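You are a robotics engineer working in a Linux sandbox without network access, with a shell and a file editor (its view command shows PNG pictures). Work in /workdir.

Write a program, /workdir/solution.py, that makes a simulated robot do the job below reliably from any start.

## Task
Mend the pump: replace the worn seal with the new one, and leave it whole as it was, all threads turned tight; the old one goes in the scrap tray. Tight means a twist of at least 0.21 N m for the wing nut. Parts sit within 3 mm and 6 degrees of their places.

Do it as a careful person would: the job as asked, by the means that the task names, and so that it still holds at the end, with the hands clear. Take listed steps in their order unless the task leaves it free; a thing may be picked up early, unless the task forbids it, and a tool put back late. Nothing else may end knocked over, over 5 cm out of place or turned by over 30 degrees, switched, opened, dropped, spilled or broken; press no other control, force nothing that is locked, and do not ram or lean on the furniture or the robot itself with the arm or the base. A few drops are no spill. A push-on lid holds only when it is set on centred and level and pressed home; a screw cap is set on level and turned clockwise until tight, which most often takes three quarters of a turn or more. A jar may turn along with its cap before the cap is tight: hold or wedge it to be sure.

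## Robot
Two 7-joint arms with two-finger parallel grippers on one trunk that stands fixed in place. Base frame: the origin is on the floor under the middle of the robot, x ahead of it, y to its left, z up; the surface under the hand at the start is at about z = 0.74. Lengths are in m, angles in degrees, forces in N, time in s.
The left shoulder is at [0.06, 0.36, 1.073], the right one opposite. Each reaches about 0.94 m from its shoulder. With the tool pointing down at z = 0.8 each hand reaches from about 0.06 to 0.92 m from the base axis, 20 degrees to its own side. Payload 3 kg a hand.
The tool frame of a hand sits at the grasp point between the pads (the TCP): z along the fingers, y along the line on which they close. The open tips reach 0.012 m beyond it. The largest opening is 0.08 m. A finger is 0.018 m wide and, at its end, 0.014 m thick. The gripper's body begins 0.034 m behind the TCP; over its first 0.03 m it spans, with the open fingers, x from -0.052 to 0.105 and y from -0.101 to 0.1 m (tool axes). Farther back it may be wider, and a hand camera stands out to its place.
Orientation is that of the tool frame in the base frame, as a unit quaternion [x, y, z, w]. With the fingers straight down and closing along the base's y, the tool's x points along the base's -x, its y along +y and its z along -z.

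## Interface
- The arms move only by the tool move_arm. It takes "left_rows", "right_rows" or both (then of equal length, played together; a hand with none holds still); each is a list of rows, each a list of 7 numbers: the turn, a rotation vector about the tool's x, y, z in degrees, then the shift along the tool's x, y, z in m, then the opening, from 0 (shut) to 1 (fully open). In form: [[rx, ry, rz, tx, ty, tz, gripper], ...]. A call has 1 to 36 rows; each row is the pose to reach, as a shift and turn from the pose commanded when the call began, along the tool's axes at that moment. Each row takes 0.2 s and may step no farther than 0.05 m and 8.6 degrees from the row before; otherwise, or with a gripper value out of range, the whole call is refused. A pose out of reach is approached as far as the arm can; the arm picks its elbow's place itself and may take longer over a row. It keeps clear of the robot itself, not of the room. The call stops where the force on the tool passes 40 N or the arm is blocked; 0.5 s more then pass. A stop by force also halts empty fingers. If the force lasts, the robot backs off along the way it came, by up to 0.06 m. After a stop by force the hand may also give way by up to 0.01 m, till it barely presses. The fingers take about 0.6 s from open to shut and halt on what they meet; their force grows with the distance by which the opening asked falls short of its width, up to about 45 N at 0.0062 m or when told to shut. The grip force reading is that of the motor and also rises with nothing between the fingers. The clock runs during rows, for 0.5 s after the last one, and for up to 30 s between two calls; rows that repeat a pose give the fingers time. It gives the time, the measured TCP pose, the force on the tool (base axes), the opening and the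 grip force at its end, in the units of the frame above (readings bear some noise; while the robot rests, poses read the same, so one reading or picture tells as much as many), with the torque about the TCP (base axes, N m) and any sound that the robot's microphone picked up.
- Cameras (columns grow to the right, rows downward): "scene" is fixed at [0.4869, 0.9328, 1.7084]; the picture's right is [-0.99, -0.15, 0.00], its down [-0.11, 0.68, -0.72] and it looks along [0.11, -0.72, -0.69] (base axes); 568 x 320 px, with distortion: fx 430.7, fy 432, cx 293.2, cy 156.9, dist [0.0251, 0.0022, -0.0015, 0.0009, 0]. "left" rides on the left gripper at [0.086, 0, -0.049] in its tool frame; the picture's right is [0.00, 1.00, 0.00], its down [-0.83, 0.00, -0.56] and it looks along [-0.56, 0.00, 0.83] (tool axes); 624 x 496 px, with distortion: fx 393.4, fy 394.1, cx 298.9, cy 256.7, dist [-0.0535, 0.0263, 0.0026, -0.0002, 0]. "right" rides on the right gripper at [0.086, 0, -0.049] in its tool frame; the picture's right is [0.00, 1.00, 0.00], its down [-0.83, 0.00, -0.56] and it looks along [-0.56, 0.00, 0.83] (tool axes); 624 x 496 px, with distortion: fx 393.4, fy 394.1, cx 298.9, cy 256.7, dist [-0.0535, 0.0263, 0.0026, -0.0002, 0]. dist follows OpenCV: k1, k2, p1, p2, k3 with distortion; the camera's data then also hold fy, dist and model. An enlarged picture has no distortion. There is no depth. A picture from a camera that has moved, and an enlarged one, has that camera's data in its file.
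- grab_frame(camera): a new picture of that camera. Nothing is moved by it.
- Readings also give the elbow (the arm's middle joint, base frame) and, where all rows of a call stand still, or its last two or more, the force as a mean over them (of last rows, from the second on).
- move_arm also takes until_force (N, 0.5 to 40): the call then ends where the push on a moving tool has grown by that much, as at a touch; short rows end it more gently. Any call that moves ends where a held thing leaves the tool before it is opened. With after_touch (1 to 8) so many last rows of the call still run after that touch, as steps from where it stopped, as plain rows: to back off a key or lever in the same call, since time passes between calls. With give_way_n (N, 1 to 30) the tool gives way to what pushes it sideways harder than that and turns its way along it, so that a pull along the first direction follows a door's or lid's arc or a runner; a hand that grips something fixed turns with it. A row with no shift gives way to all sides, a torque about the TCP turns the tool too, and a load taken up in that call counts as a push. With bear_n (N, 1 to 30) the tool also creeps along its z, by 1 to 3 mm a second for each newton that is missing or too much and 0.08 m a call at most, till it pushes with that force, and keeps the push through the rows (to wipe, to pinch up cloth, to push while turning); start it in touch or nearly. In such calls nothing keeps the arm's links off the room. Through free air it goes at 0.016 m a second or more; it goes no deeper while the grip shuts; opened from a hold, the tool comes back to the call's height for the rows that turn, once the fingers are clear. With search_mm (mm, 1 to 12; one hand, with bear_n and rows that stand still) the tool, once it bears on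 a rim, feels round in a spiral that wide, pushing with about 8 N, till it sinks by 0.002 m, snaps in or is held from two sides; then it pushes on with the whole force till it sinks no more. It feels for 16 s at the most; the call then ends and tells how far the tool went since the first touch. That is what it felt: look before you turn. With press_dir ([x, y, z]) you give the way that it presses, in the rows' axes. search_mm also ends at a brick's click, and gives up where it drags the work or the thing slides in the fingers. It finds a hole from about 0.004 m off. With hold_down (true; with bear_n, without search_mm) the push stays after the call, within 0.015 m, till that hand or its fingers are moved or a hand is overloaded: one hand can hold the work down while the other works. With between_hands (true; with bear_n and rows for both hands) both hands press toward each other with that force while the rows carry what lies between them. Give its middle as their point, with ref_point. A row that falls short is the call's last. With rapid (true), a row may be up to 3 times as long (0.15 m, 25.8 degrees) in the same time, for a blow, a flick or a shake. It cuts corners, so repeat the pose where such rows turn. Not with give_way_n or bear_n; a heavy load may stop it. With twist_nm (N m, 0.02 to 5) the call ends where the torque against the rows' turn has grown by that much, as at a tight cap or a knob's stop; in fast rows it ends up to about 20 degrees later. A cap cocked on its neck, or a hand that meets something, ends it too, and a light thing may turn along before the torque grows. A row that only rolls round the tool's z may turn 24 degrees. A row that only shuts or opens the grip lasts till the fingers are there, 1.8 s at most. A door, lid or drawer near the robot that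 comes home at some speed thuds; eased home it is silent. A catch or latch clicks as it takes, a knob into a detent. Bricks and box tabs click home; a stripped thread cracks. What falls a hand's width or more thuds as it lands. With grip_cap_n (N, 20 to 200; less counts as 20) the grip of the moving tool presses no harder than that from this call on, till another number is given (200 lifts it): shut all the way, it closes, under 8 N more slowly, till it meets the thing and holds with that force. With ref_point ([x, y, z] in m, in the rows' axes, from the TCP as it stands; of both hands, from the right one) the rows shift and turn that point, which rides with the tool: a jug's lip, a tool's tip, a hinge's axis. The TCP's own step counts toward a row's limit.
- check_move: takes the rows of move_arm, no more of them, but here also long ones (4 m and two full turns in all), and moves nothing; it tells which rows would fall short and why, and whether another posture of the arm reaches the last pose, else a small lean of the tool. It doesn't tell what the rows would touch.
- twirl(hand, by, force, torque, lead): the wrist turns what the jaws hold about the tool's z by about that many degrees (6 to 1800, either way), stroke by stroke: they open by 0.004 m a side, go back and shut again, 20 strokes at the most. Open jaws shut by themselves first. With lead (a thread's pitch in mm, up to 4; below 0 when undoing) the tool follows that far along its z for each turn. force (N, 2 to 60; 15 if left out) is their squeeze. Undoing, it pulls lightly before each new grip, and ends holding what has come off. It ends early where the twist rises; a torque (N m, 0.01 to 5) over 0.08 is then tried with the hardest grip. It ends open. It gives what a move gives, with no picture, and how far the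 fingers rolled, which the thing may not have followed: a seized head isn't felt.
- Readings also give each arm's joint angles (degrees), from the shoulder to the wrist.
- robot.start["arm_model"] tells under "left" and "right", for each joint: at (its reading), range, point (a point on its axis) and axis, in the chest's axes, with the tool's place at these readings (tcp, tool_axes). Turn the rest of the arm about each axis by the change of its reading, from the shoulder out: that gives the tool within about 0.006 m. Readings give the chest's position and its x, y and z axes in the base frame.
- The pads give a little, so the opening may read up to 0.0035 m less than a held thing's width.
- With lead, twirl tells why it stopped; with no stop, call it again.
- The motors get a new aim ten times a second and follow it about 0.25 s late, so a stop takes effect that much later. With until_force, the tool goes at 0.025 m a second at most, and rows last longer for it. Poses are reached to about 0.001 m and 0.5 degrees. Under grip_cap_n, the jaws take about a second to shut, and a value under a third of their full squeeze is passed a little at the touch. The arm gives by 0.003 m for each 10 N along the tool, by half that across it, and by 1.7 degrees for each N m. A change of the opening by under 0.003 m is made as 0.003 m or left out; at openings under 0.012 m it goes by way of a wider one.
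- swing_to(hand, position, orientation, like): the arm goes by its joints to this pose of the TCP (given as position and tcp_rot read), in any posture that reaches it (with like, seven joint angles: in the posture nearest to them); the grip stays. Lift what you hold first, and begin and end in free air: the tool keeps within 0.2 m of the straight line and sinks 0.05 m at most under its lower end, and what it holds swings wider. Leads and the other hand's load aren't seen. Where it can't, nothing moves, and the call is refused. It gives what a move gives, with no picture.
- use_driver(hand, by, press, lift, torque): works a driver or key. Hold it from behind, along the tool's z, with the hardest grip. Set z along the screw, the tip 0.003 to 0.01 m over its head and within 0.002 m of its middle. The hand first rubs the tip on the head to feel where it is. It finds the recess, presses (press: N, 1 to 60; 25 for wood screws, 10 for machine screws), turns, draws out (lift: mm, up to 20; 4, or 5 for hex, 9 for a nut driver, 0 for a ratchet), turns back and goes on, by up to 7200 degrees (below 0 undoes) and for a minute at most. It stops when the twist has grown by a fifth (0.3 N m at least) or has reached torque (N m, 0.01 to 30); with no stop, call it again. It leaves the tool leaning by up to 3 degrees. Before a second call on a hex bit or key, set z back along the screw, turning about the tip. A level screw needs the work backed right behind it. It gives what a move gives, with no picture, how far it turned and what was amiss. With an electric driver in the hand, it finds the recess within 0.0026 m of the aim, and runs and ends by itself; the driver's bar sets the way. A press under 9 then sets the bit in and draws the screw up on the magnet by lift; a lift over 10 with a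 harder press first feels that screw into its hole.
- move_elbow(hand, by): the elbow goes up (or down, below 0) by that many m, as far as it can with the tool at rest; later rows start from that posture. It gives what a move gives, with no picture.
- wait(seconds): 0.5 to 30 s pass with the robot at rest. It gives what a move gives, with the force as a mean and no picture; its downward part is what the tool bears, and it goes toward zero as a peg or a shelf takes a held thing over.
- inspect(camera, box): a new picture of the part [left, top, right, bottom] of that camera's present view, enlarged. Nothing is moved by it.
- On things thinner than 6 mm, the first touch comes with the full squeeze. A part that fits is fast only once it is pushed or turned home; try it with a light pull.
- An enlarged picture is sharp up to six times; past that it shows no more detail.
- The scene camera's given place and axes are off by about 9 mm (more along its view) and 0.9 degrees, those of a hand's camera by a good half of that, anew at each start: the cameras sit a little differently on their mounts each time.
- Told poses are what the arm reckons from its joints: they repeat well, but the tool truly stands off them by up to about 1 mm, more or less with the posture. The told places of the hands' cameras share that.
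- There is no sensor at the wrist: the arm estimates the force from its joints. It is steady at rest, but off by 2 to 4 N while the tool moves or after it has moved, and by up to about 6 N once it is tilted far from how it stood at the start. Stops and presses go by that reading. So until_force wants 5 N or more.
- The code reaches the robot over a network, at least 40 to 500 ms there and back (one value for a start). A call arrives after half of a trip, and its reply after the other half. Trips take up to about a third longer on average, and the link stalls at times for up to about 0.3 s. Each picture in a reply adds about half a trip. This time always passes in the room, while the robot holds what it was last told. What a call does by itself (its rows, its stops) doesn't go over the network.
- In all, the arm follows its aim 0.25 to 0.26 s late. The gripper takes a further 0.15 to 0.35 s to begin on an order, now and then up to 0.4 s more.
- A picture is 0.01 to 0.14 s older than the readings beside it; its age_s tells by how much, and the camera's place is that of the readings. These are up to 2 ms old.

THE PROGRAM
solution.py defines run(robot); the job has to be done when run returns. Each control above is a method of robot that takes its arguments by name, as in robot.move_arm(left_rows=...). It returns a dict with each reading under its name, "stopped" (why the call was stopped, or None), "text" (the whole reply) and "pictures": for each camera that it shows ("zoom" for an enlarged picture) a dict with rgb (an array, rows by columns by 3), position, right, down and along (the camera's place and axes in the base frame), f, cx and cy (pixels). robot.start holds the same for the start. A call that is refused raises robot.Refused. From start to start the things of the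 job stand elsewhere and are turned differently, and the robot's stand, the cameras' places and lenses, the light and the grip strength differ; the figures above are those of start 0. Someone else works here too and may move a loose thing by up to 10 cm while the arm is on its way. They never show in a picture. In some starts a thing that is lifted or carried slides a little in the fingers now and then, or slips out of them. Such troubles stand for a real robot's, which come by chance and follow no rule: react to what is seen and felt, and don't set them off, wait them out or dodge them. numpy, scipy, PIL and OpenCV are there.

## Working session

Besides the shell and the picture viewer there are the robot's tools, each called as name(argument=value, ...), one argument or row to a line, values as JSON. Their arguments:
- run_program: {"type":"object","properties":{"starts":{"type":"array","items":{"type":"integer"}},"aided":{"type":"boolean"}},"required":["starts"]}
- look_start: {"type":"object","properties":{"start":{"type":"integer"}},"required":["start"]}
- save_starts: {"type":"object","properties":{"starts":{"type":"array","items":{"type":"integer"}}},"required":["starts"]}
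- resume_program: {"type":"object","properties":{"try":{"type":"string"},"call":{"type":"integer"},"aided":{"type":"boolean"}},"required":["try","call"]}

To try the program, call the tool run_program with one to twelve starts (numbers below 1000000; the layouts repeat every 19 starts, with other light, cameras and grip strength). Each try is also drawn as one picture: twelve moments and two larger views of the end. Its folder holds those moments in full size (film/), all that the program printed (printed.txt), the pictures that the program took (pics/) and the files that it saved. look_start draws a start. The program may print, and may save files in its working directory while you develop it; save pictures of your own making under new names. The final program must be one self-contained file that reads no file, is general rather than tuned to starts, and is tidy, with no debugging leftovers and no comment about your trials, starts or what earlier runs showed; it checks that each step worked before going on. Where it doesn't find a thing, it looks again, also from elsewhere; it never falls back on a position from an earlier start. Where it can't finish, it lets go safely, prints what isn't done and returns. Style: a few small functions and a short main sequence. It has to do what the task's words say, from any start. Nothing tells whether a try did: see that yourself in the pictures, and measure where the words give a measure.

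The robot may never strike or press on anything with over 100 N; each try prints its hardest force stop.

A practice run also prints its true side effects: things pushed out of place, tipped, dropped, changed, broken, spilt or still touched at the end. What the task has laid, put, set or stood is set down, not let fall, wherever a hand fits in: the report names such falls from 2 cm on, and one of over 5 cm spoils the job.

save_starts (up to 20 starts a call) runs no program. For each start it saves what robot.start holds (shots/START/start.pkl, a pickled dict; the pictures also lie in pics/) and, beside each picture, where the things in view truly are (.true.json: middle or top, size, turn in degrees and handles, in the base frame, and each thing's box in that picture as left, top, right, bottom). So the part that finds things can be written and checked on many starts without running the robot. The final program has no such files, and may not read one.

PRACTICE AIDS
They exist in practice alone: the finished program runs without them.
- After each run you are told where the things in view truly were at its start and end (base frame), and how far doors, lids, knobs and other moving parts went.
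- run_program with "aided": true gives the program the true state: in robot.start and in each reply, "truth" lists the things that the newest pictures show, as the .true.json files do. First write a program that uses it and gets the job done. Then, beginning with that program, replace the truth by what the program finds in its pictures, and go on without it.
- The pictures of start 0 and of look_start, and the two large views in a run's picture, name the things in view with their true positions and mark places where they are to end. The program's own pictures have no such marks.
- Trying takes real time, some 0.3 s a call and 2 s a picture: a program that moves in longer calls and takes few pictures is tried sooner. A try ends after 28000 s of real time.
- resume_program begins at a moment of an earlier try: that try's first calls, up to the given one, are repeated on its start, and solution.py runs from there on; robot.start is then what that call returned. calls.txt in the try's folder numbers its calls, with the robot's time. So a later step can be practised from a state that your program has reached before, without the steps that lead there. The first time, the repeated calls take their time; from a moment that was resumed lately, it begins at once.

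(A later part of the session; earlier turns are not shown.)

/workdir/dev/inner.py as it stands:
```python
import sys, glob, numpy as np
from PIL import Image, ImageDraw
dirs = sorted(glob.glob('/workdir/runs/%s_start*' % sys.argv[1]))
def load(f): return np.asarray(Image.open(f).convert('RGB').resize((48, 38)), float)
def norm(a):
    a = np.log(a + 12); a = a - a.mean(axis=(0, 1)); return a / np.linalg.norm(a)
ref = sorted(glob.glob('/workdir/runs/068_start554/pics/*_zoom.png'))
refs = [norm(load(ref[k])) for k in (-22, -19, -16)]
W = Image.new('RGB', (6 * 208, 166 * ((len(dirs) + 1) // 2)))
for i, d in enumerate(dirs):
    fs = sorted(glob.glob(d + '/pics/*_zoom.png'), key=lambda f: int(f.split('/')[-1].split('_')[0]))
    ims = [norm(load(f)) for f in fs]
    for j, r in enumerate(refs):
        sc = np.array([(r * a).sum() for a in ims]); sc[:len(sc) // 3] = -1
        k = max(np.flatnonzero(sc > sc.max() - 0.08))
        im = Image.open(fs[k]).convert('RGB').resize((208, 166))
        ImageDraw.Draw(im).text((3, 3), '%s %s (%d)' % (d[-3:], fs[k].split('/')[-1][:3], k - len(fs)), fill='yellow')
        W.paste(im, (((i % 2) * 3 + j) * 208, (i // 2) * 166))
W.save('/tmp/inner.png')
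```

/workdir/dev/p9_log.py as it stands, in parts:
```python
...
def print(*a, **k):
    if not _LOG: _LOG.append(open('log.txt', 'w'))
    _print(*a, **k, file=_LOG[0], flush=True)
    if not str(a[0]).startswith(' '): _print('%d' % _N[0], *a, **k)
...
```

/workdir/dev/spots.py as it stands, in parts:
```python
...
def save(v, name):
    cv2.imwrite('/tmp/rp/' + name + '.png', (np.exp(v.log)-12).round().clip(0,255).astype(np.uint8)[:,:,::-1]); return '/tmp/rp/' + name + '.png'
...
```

View /tmp/inner.png

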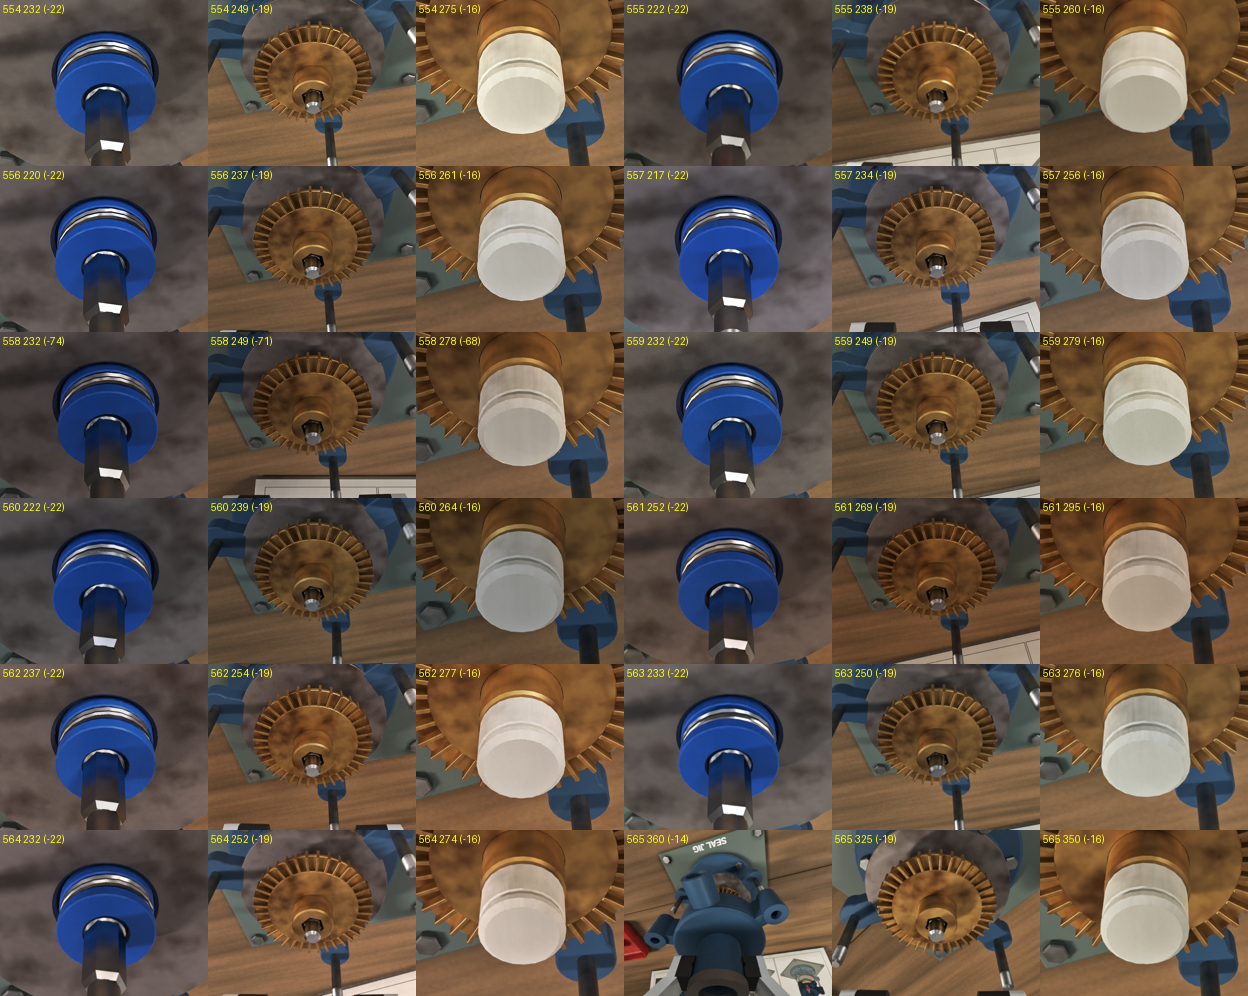

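```bash
cd /workdir; python - <<'EOF'
import glob
from PIL import Image, ImageDraw
fs = sorted(glob.glob('runs/068_start565/pics/*_zoom.png'), key=lambda f: int(f.split('/')[-1].split('_')[0]))
print(len(fs))
sel = [f for f in fs if 215 <= int(f.split('/')[-1][:3]) <= 277 or 303 <= int(f.split('/')[-1][:3]) <= 326]
W = Image.new('RGB', (6 * 208, 166 * ((len(sel) + 5) // 6)))
for i, f in enumerate(sel):
    im = Image.open(f).convert('RGB').resize((208, 166)); ImageDraw.Draw(im).text((3, 3), f.split('/')[-1][:3], fill='yellow'); W.paste(im, (i % 6 * 208, i // 6 * 166))
W.save('/tmp/m565.png')
EOF
```

```text
119
```

View /tmp/m565.png

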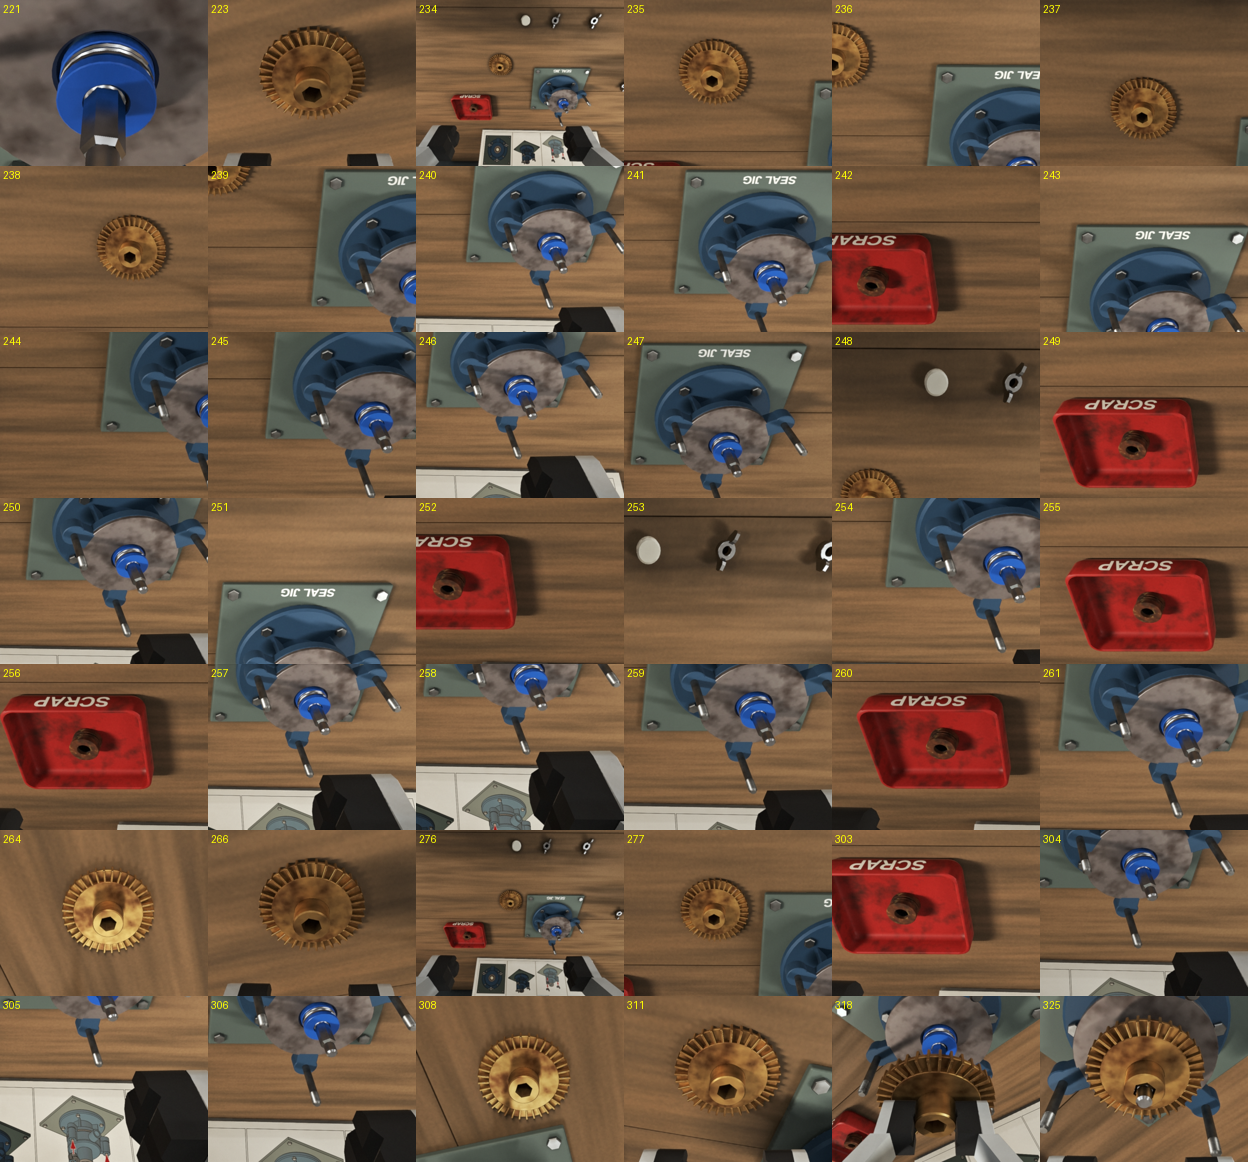

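run_program(
  starts=[566,567,568,569,570,571,572,573,574,575,576,577],
  aided=false,
)

```text
start 566: the program ran to its end; ended at 1085 s after 426 calls; force stops 0; side effects: none; picture: runs/070_start566/film.png
truly, at the start (base frame, m): new seal middle [0.805, -0.002, 0.747], turned 128.0 degrees; three eared casing middle [0.726, 0.11, 0.823], turned -90.0 degrees; wing nut middle [0.776, 0.11, 0.826], turned -90.0 degrees; wing nut middle [0.703, 0.156, 0.826], turned -90.0 degrees; wing nut middle [0.703, 0.064, 0.826], turned -90.0 degrees; scrap top [0.785, -0.14, 0.744], turned -90.0 degrees; scrap tray middle [0.785, -0.14, 0.751], turned -90.0 degrees
truly, at the end (base frame, m): new seal middle [0.725, 0.11, 0.796], turned -72.0 degrees; three eared casing middle [0.726, 0.11, 0.823], turned -89.0 degrees; wing nut middle [0.776, 0.11, 0.826], turned -38.0 degrees; wing nut middle [0.703, 0.156, 0.826], turned 44.0 degrees; wing nut middle [0.703, 0.064, 0.826], turned 25.0 degrees; worn seal middle [0.789, -0.14, 0.751], turned -86.0 degrees; scrap top [0.785, -0.14, 0.744], turned -90.0 degrees
The wing nut 3 is tight, at a twist of 0.79 N m.
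The wing nut 2 is tight, at a twist of 0.74 N m.
The wing nut 1 is tight, at a twist of 0.67 N m.
The pump is mended and the worn seal is in the tray.

start 567: the program ran to its end; ended at 1089 s after 416 calls; force stops 0; side effects: none; picture: runs/070_start567/film.png
truly, at the start (base frame, m): new seal middle [0.719, -0.047, 0.747], turned -134.0 degrees; three eared casing middle [0.676, 0.11, 0.823], turned -90.0 degrees; impeller retainer middle [0.675, 0.11, 0.828], turned -90.0 degrees; wing nut middle [0.726, 0.11, 0.826], turned -90.0 degrees; wing nut middle [0.653, 0.156, 0.826], turned -90.0 degrees; wing nut middle [0.653, 0.064, 0.826], turned -90.0 degrees; scrap top [0.735, -0.14, 0.744], turned -90.0 degrees; scrap tray middle [0.735, -0.14, 0.751], turned -90.0 degrees
truly, at the end (base frame, m): new seal middle [0.675, 0.11, 0.796], turned -80.0 degrees; three eared casing middle [0.676, 0.109, 0.823], turned -90.0 degrees; impeller retainer middle [0.675, 0.11, 0.828], turned -94.0 degrees; wing nut middle [0.726, 0.11, 0.826], turned -54.0 degrees; wing nut middle [0.653, 0.156, 0.826], turned 40.0 degrees; wing nut middle [0.653, 0.064, 0.826], turned 21.0 degrees; worn seal middle [0.737, -0.137, 0.751], turned -94.0 degrees; scrap top [0.735, -0.14, 0.744], turned -90.0 degrees
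The wing nut 3 is tight, at a twist of 0.79 N m.
The wing nut 2 is tight, at a twist of 0.85 N m.
The wing nut 1 is tight, at a twist of 0.81 N m.
The pump is mended and the worn seal is in the tray.

start 568: the program ran to its end; ended at 1083 s after 446 calls; force stops 0; side effects: none; picture: runs/070_start568/film.png
truly, at the start (base frame, m): new seal middle [0.801, -0.073, 0.747], turned -151.0 degrees; three eared casing middle [0.776, 0.11, 0.823], turned -90.0 degrees; wing nut middle [0.826, 0.11, 0.826], turned -90.0 degrees; wing nut middle [0.753, 0.156, 0.826], turned -90.0 degrees; wing nut middle [0.753, 0.064, 0.826], turned -90.0 degrees; scrap top [0.69, -0.092, 0.744], turned -100.0 degrees; scrap tray middle [0.69, -0.092, 0.751], turned -100.0 degrees
truly, at the end (base frame, m): new seal middle [0.775, 0.109, 0.796], turned -36.0 degrees; three eared casing middle [0.776, 0.11, 0.823], turned -90.0 degrees; wing nut middle [0.826, 0.11, 0.826], turned -39.0 degrees; wing nut middle [0.753, 0.156, 0.826], turned 43.0 degrees; wing nut middle [0.753, 0.064, 0.826], turned 22.0 degrees; worn seal middle [0.691, -0.09, 0.751], turned -93.0 degrees; scrap top [0.69, -0.092, 0.744], turned -100.0 degrees
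Trying again: the retainer is not where it was
The wing nut 3 is tight, at a twist of 0.67 N m.
The wing nut 2 is tight, at a twist of 0.68 N m.
The wing nut 1 is tight, at a twist of 0.77 N m.
The pump is mended and the worn seal is in the tray.

start 569: the program ran to its end; ended at 998 s after 410 calls; force stops 0; side effects: none; picture: runs/070_start569/film.png
truly, at the start (base frame, m): new seal middle [0.712, 0.161, 0.747], turned -147.0 degrees; three eared casing middle [0.626, 0.11, 0.823], turned -90.0 degrees; impeller retainer middle [0.625, 0.11, 0.828], turned -90.0 degrees; wing nut middle [0.676, 0.11, 0.826], turned -90.0 degrees; wing nut middle [0.603, 0.156, 0.826], turned -90.0 degrees; wing nut middle [0.603, 0.064, 0.826], turned -90.0 degrees; scrap top [0.6, -0.091, 0.744], turned 93.0 degrees; scrap tray middle [0.6, -0.091, 0.751], turned 93.0 degrees
truly, at the end (base frame, m): new seal middle [0.626, 0.11, 0.796], turned -167.0 degrees; three eared casing middle [0.626, 0.11, 0.823], turned -89.0 degrees; impeller retainer middle [0.625, 0.11, 0.828], turned -95.0 degrees; wing nut middle [0.676, 0.11, 0.826], turned -35.0 degrees; wing nut middle [0.603, 0.156, 0.826], turned 43.0 degrees; wing nut middle [0.603, 0.064, 0.826], turned 29.0 degrees; worn seal middle [0.602, -0.089, 0.751], turned -91.0 degrees; scrap top [0.6, -0.091, 0.744], turned 93.0 degrees
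The wing nut 3 is tight, at a twist of 0.64 N m.
The wing nut 2 is tight, at a twist of 0.57 N m.
The wing nut 1 is tight, at a twist of 0.64 N m.
The pump is mended and the worn seal is in the tray.

start 570: the program ran to its end; ended at 997 s after 400 calls; force stops 0; side effects: none; picture: runs/070_start570/film.png
truly, at the start (base frame, m): new seal middle [0.571, -0.064, 0.747], turned 117.0 degrees; three eared casing middle [0.676, 0.16, 0.823], turned -90.0 degrees; impeller retainer middle [0.675, 0.16, 0.828], turned -90.0 degrees; wing nut middle [0.726, 0.16, 0.826], turned -90.0 degrees; wing nut middle [0.653, 0.206, 0.826], turned -90.0 degrees; wing nut middle [0.653, 0.114, 0.826], turned -90.0 degrees; scrap top [0.723, 0.007, 0.744], turned -88.0 degrees; scrap tray middle [0.723, 0.007, 0.751], turned -88.0 degrees
truly, at the end (base frame, m): three eared casing middle [0.677, 0.16, 0.823], turned -90.0 degrees; impeller retainer middle [0.675, 0.16, 0.828], turned -94.0 degrees; wing nut middle [0.726, 0.16, 0.826], turned -33.0 degrees; wing nut middle [0.653, 0.206, 0.826], turned 39.0 degrees; wing nut middle [0.653, 0.114, 0.826], turned 24.0 degrees; worn seal middle [0.725, 0.007, 0.751], turned -87.0 degrees; scrap top [0.723, 0.007, 0.744], turned -88.0 degrees
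The wing nut 3 is tight, at a twist of 0.64 N m.
The wing nut 2 is tight, at a twist of 0.66 N m.
The wing nut 1 is tight, at a twist of 0.76 N m.
The pump is mended and the worn seal is in the tray.

start 571: the program ran to its end; ended at 997 s after 400 calls; force stops 0; side effects: none; picture: runs/070_start571/film.png
truly, at the start (base frame, m): new seal middle [0.744, 0.272, 0.747], turned 35.0 degrees; three eared casing middle [0.776, 0.16, 0.823], turned -90.0 degrees; wing nut middle [0.826, 0.16, 0.826], turned -90.0 degrees; wing nut middle [0.753, 0.206, 0.826], turned -90.0 degrees; wing nut middle [0.753, 0.114, 0.826], turned -90.0 degrees; scrap top [0.673, 0.028, 0.744], turned -44.0 degrees; scrap tray middle [0.673, 0.028, 0.751], turned -44.0 degrees
truly, at the end (base frame, m): new seal middle [0.775, 0.16, 0.796], turned -45.0 degrees; three eared casing middle [0.776, 0.16, 0.823], turned -90.0 degrees; wing nut middle [0.826, 0.16, 0.826], turned -36.0 degrees; wing nut middle [0.753, 0.206, 0.826], turned 19.0 degrees; wing nut middle [0.753, 0.114, 0.826], turned 24.0 degrees; worn seal middle [0.674, 0.028, 0.751], turned -58.0 degrees; scrap top [0.673, 0.028, 0.744], turned -44.0 degrees
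The wing nut 3 is tight, at a twist of 0.63 N m.
The wing nut 2 is tight, at a twist of 0.63 N m.
The wing nut 1 is tight, at a twist of 0.68 N m.
The pump is mended and the worn seal is in the tray.

start 572: the program ran to its end; ended at 1014 s after 397 calls; force stops 0; side effects: none; picture: runs/070_start572/film.png
truly, at the start (base frame, m): new seal middle [0.735, 0.166, 0.747], turned -3.0 degrees; three eared casing middle [0.626, 0.21, 0.823], turned -90.0 degrees; impeller retainer middle [0.625, 0.21, 0.828], turned -90.0 degrees; wing nut middle [0.676, 0.21, 0.826], turned -90.0 degrees; wing nut middle [0.603, 0.256, 0.826], turned -90.0 degrees; wing nut middle [0.603, 0.164, 0.826], turned -90.0 degrees; scrap top [0.685, -0.04, 0.744], turned -90.0 degrees; scrap tray middle [0.685, -0.04, 0.751], turned -90.0 degrees
truly, at the end (base frame, m): new seal middle [0.625, 0.21, 0.796], turned -40.0 degrees; three eared casing middle [0.626, 0.21, 0.823], turned -90.0 degrees; impeller retainer middle [0.625, 0.21, 0.828], turned -94.0 degrees; wing nut middle [0.676, 0.21, 0.826], turned -34.0 degrees; wing nut middle [0.603, 0.256, 0.826], turned 45.0 degrees; wing nut middle [0.603, 0.164, 0.826], turned 18.0 degrees; worn seal middle [0.686, -0.039, 0.751], turned -89.0 degrees; scrap top [0.685, -0.04, 0.744], turned -90.0 degrees
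The wing nut 3 is tight, at a twist of 0.66 N m.
The wing nut 2 is tight, at a twist of 0.75 N m.
The wing nut 1 is tight, at a twist of 0.68 N m.
The pump is mended and the worn seal is in the tray.

start 573: the program ran to its end; ended at 1021 s after 404 calls; force stops 0; side effects: none; picture: runs/070_start573/film.png
truly, at the start (base frame, m): new seal middle [0.814, 0.094, 0.747], turned 124.0 degrees; three eared casing middle [0.676, 0.11, 0.823], turned -90.0 degrees; impeller retainer middle [0.675, 0.11, 0.828], turned -90.0 degrees; wing nut middle [0.726, 0.11, 0.826], turned -90.0 degrees; wing nut middle [0.653, 0.156, 0.826], turned -90.0 degrees; wing nut middle [0.653, 0.064, 0.826], turned -90.0 degrees; scrap top [0.57, -0.021, 0.744], turned -33.0 degrees; scrap tray middle [0.57, -0.021, 0.751], turned -33.0 degrees
truly, at the end (base frame, m): new seal middle [0.675, 0.109, 0.796], turned 148.0 degrees; three eared casing middle [0.676, 0.11, 0.823], turned -90.0 degrees; impeller retainer middle [0.675, 0.11, 0.828], turned -94.0 degrees; wing nut middle [0.726, 0.11, 0.826], turned -33.0 degrees; wing nut middle [0.653, 0.156, 0.826], turned 30.0 degrees; wing nut middle [0.653, 0.064, 0.826], turned 31.0 degrees; worn seal middle [0.571, -0.021, 0.751], turned -89.0 degrees; scrap top [0.57, -0.021, 0.744], turned -33.0 degrees
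The wing nut 3 is tight, at a twist of 0.61 N m.
The wing nut 2 is tight, at a twist of 0.58 N m.
The wing nut 1 is tight, at a twist of 0.56 N m.
The pump is mended and the worn seal is in the tray.

start 574: the program ran to its end; ended at 1044 s after 419 calls; force stops 0; side effects: none; picture: runs/070_start574/film.png
truly, at the start (base frame, m): new seal middle [0.691, -0.028, 0.747], turned 32.0 degrees; three eared casing middle [0.676, 0.16, 0.823], turned -90.0 degrees; wing nut middle [0.726, 0.16, 0.826], turned -90.0 degrees; wing nut middle [0.653, 0.206, 0.826], turned -90.0 degrees; wing nut middle [0.653, 0.114, 0.826], turned -90.0 degrees; scrap top [0.548, 0.119, 0.744], turned 92.0 degrees; scrap tray middle [0.548, 0.119, 0.751], turned 92.0 degrees
truly, at the end (base frame, m): new seal middle [0.675, 0.16, 0.796], turned 27.0 degrees; three eared casing middle [0.676, 0.16, 0.823], turned -90.0 degrees; wing nut middle [0.726, 0.16, 0.826], turned -32.0 degrees; wing nut middle [0.653, 0.206, 0.826], turned 49.0 degrees; wing nut middle [0.653, 0.114, 0.826], turned 19.0 degrees; worn seal middle [0.548, 0.119, 0.751], turned -87.0 degrees; scrap top [0.548, 0.119, 0.744], turned 92.0 degrees
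Trying again: the impeller is not where it was
The wing nut 3 is tight, at a twist of 0.83 N m.
The wing nut 2 is tight, at a twist of 1.01 N m.
The wing nut 1 is tight, at a twist of 0.76 N m.
The pump is mended and the worn seal is in the tray.

start 575: the program ran to its end; ended at 1018 s after 394 calls; force stops 0; side effects: none; picture: runs/070_start575/film.png
truly, at the start (base frame, m): new seal middle [0.511, 0.159, 0.747], turned 53.0 degrees; three eared casing middle [0.626, 0.21, 0.823], turned -90.0 degrees; impeller retainer middle [0.625, 0.21, 0.828], turned -90.0 degrees; wing nut middle [0.676, 0.21, 0.826], turned -90.0 degrees; wing nut middle [0.603, 0.256, 0.826], turned -90.0 degrees; wing nut middle [0.603, 0.164, 0.826], turned -90.0 degrees; scrap top [0.62, -0.009, 0.744], turned 46.0 degrees; scrap tray middle [0.62, -0.009, 0.751], turned 46.0 degrees
truly, at the end (base frame, m): new seal middle [0.625, 0.21, 0.796], turned 45.0 degrees; three eared casing middle [0.626, 0.21, 0.823], turned -90.0 degrees; impeller retainer middle [0.625, 0.21, 0.828], turned -94.0 degrees; wing nut middle [0.676, 0.21, 0.826], turned -49.0 degrees; wing nut middle [0.603, 0.256, 0.826], turned 42.0 degrees; wing nut middle [0.603, 0.164, 0.826], turned 16.0 degrees; worn seal middle [0.621, -0.011, 0.751], turned -91.0 degrees; scrap top [0.62, -0.009, 0.744], turned 46.0 degrees
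The wing nut 3 is tight, at a twist of 0.91 N m.
The wing nut 2 is tight, at a twist of 0.86 N m.
The wing nut 1 is tight, at a twist of 0.74 N m.
The pump is mended and the worn seal is in the tray.

start 576: the program ran to its end; ended at 980 s after 401 calls; force stops 0; side effects: none; picture: runs/070_start576/film.png
truly, at the start (base frame, m): new seal middle [0.67, 0.148, 0.747], turned -25.0 degrees; three eared casing middle [0.626, 0.06, 0.823], turned -90.0 degrees; impeller retainer middle [0.625, 0.06, 0.828], turned -90.0 degrees; wing nut middle [0.676, 0.06, 0.826], turned -90.0 degrees; wing nut middle [0.603, 0.106, 0.826], turned -90.0 degrees; wing nut middle [0.603, 0.014, 0.826], turned -90.0 degrees; scrap top [0.602, -0.1, 0.744], turned -124.0 degrees; scrap tray middle [0.602, -0.1, 0.751], turned -124.0 degrees; leaflet middle [0.876, -0.073, 0.873], turned -80.0 degrees
truly, at the end (base frame, m): new seal middle [0.625, 0.06, 0.796], turned 59.0 degrees; three eared casing middle [0.626, 0.06, 0.823], turned -90.0 degrees; impeller retainer middle [0.625, 0.06, 0.828], turned -93.0 degrees; wing nut middle [0.676, 0.06, 0.826], turned -31.0 degrees; wing nut middle [0.603, 0.106, 0.826], turned 22.0 degrees; wing nut middle [0.603, 0.014, 0.826], turned 2.0 degrees; worn seal middle [0.601, -0.099, 0.751], turned -108.0 degrees; scrap top [0.602, -0.1, 0.744], turned -124.0 degrees
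The wing nut 3 is tight, at a twist of 0.66 N m.
The wing nut 2 is tight, at a twist of 0.77 N m.
The wing nut 1 is tight, at a twist of 0.80 N m.
The pump is mended and the worn seal is in the tray.

start 577: the program ran to its end; ended at 1013 s after 416 calls; force stops 0; side effects: none; picture: runs/070_start577/film.png
truly, at the start (base frame, m): new seal middle [0.772, 0.233, 0.747], turned 15.0 degrees; three eared casing middle [0.726, 0.11, 0.823], turned -90.0 degrees; wing nut middle [0.776, 0.11, 0.826], turned -90.0 degrees; wing nut middle [0.703, 0.156, 0.826], turned -90.0 degrees; wing nut middle [0.703, 0.064, 0.826], turned -90.0 degrees; scrap top [0.785, -0.14, 0.744], turned -90.0 degrees; scrap tray middle [0.785, -0.14, 0.751], turned -90.0 degrees
truly, at the end (base frame, m): new seal middle [0.725, 0.11, 0.796], turned 71.0 degrees; three eared casing middle [0.726, 0.11, 0.823], turned -90.0 degrees; wing nut middle [0.776, 0.11, 0.826], turned -47.0 degrees; wing nut middle [0.703, 0.156, 0.826], turned 38.0 degrees; wing nut middle [0.703, 0.064, 0.826], turned 14.0 degrees; worn seal middle [0.787, -0.139, 0.751], turned -85.0 degrees; scrap top [0.785, -0.14, 0.744], turned -90.0 degrees
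The wing nut 3 is tight, at a twist of 0.62 N m.
The wing nut 2 is tight, at a twist of 0.56 N m.
The wing nut 1 is tight, at a twist of 0.59 N m.
The pump is mended and the worn seal is in the tray.
```

```bash
cd /workdir; sed -i 's|sc\[:len(sc) // 3\] = -1|sc[:len(sc) // 4] = -1|' dev/inner.py; python dev/inner.py 070; cmp solution.py runs/070_start577/solution.py && echo same; awk 'length>120' solution.py; grep -n "truth\|open(\|INJECT\|REPLAY\|pickle" solution.py; grep -h "Trying again" runs/068_*/printed.txt runs/070_*/printed.txt | sort | uniq -c; grep -l "left the fingers" runs/068_*/printed.txt runs/070_*/printed.txt; grep -h "twist of" runs/068_*/printed.txt runs/070_*/printed.txt | awk '{print $(NF-2)}' | sort -n | sed -n '1p;$p'
```

```text
same
      1 Trying again: the impeller is not where it was
      2 Trying again: the impeller left the fingers
      1 Trying again: the retainer is not where it was
      1 Trying again: the wing nut 1 is not where it was
      2 Trying again: the wing nut 1 left the fingers
      2 Trying again: the wing nut 2 left the fingers
runs/068_start558/printed.txt
runs/068_start561/printed.txt
runs/068_start562/printed.txt
runs/068_start565/printed.txt
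0.56
1.01
```

View /tmp/inner.png

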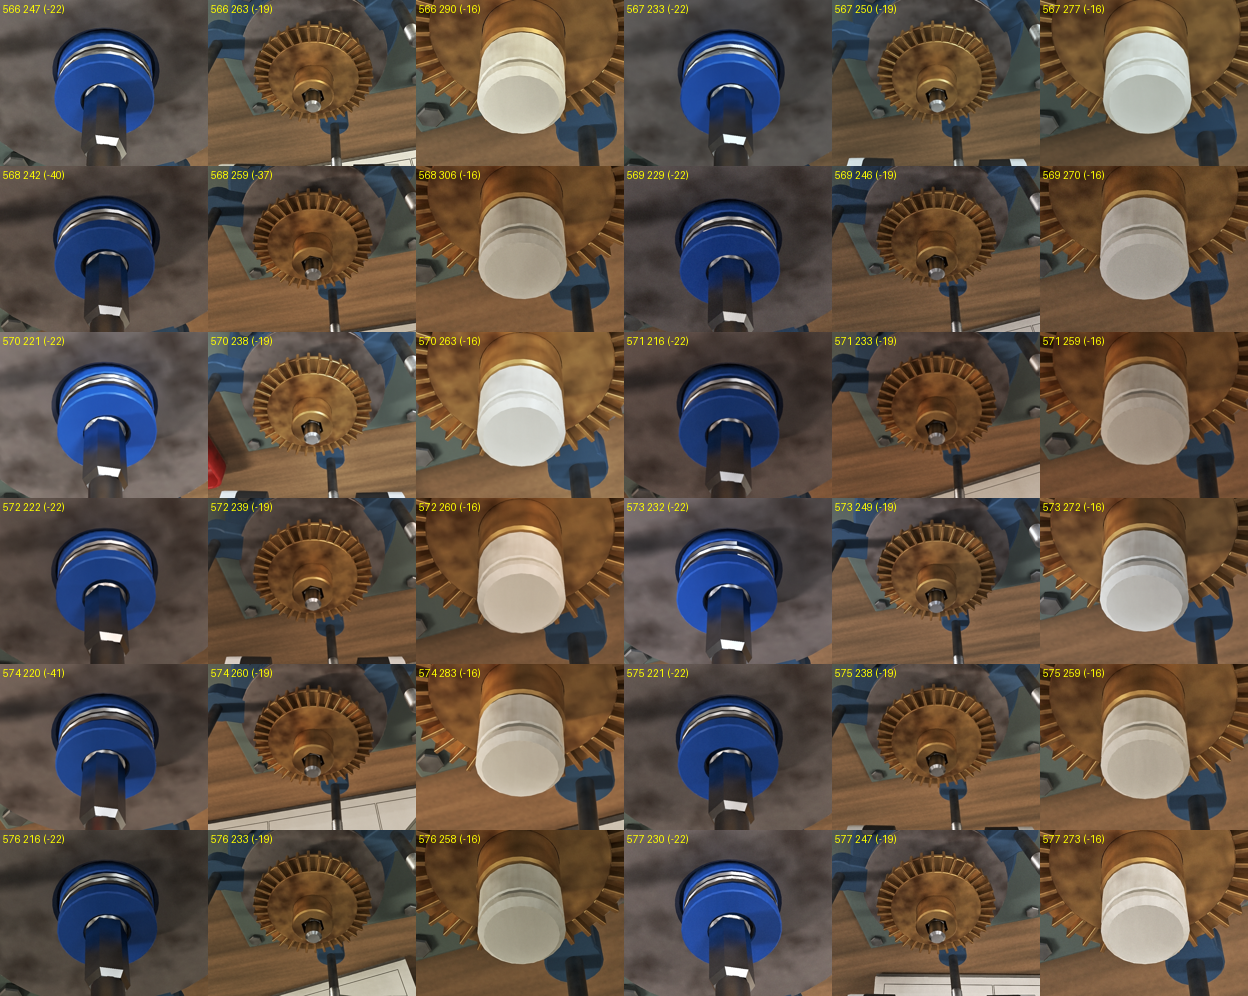

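View /workdir/runs/070_start577/film.png

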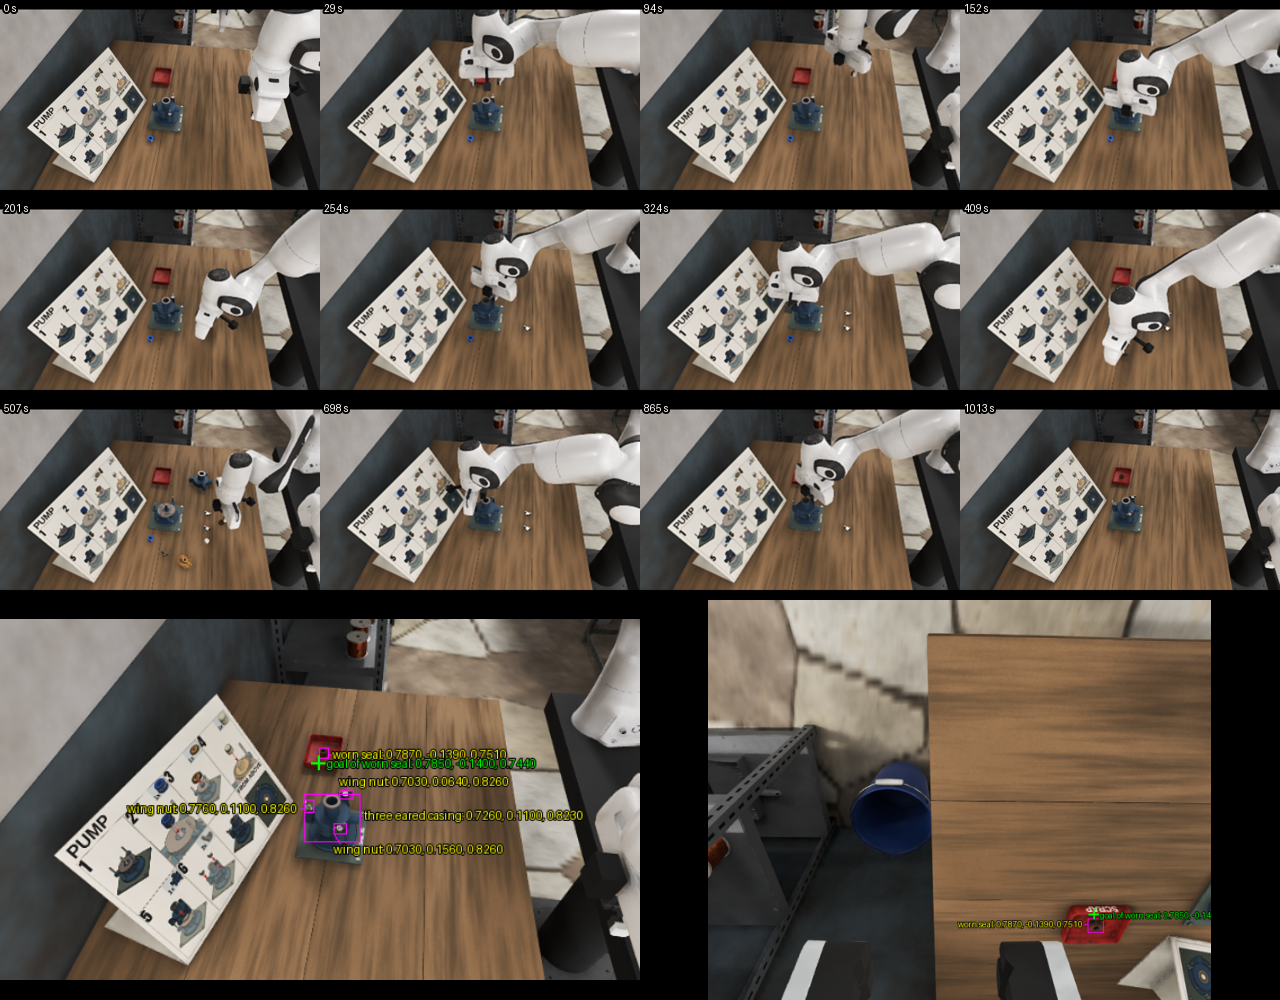

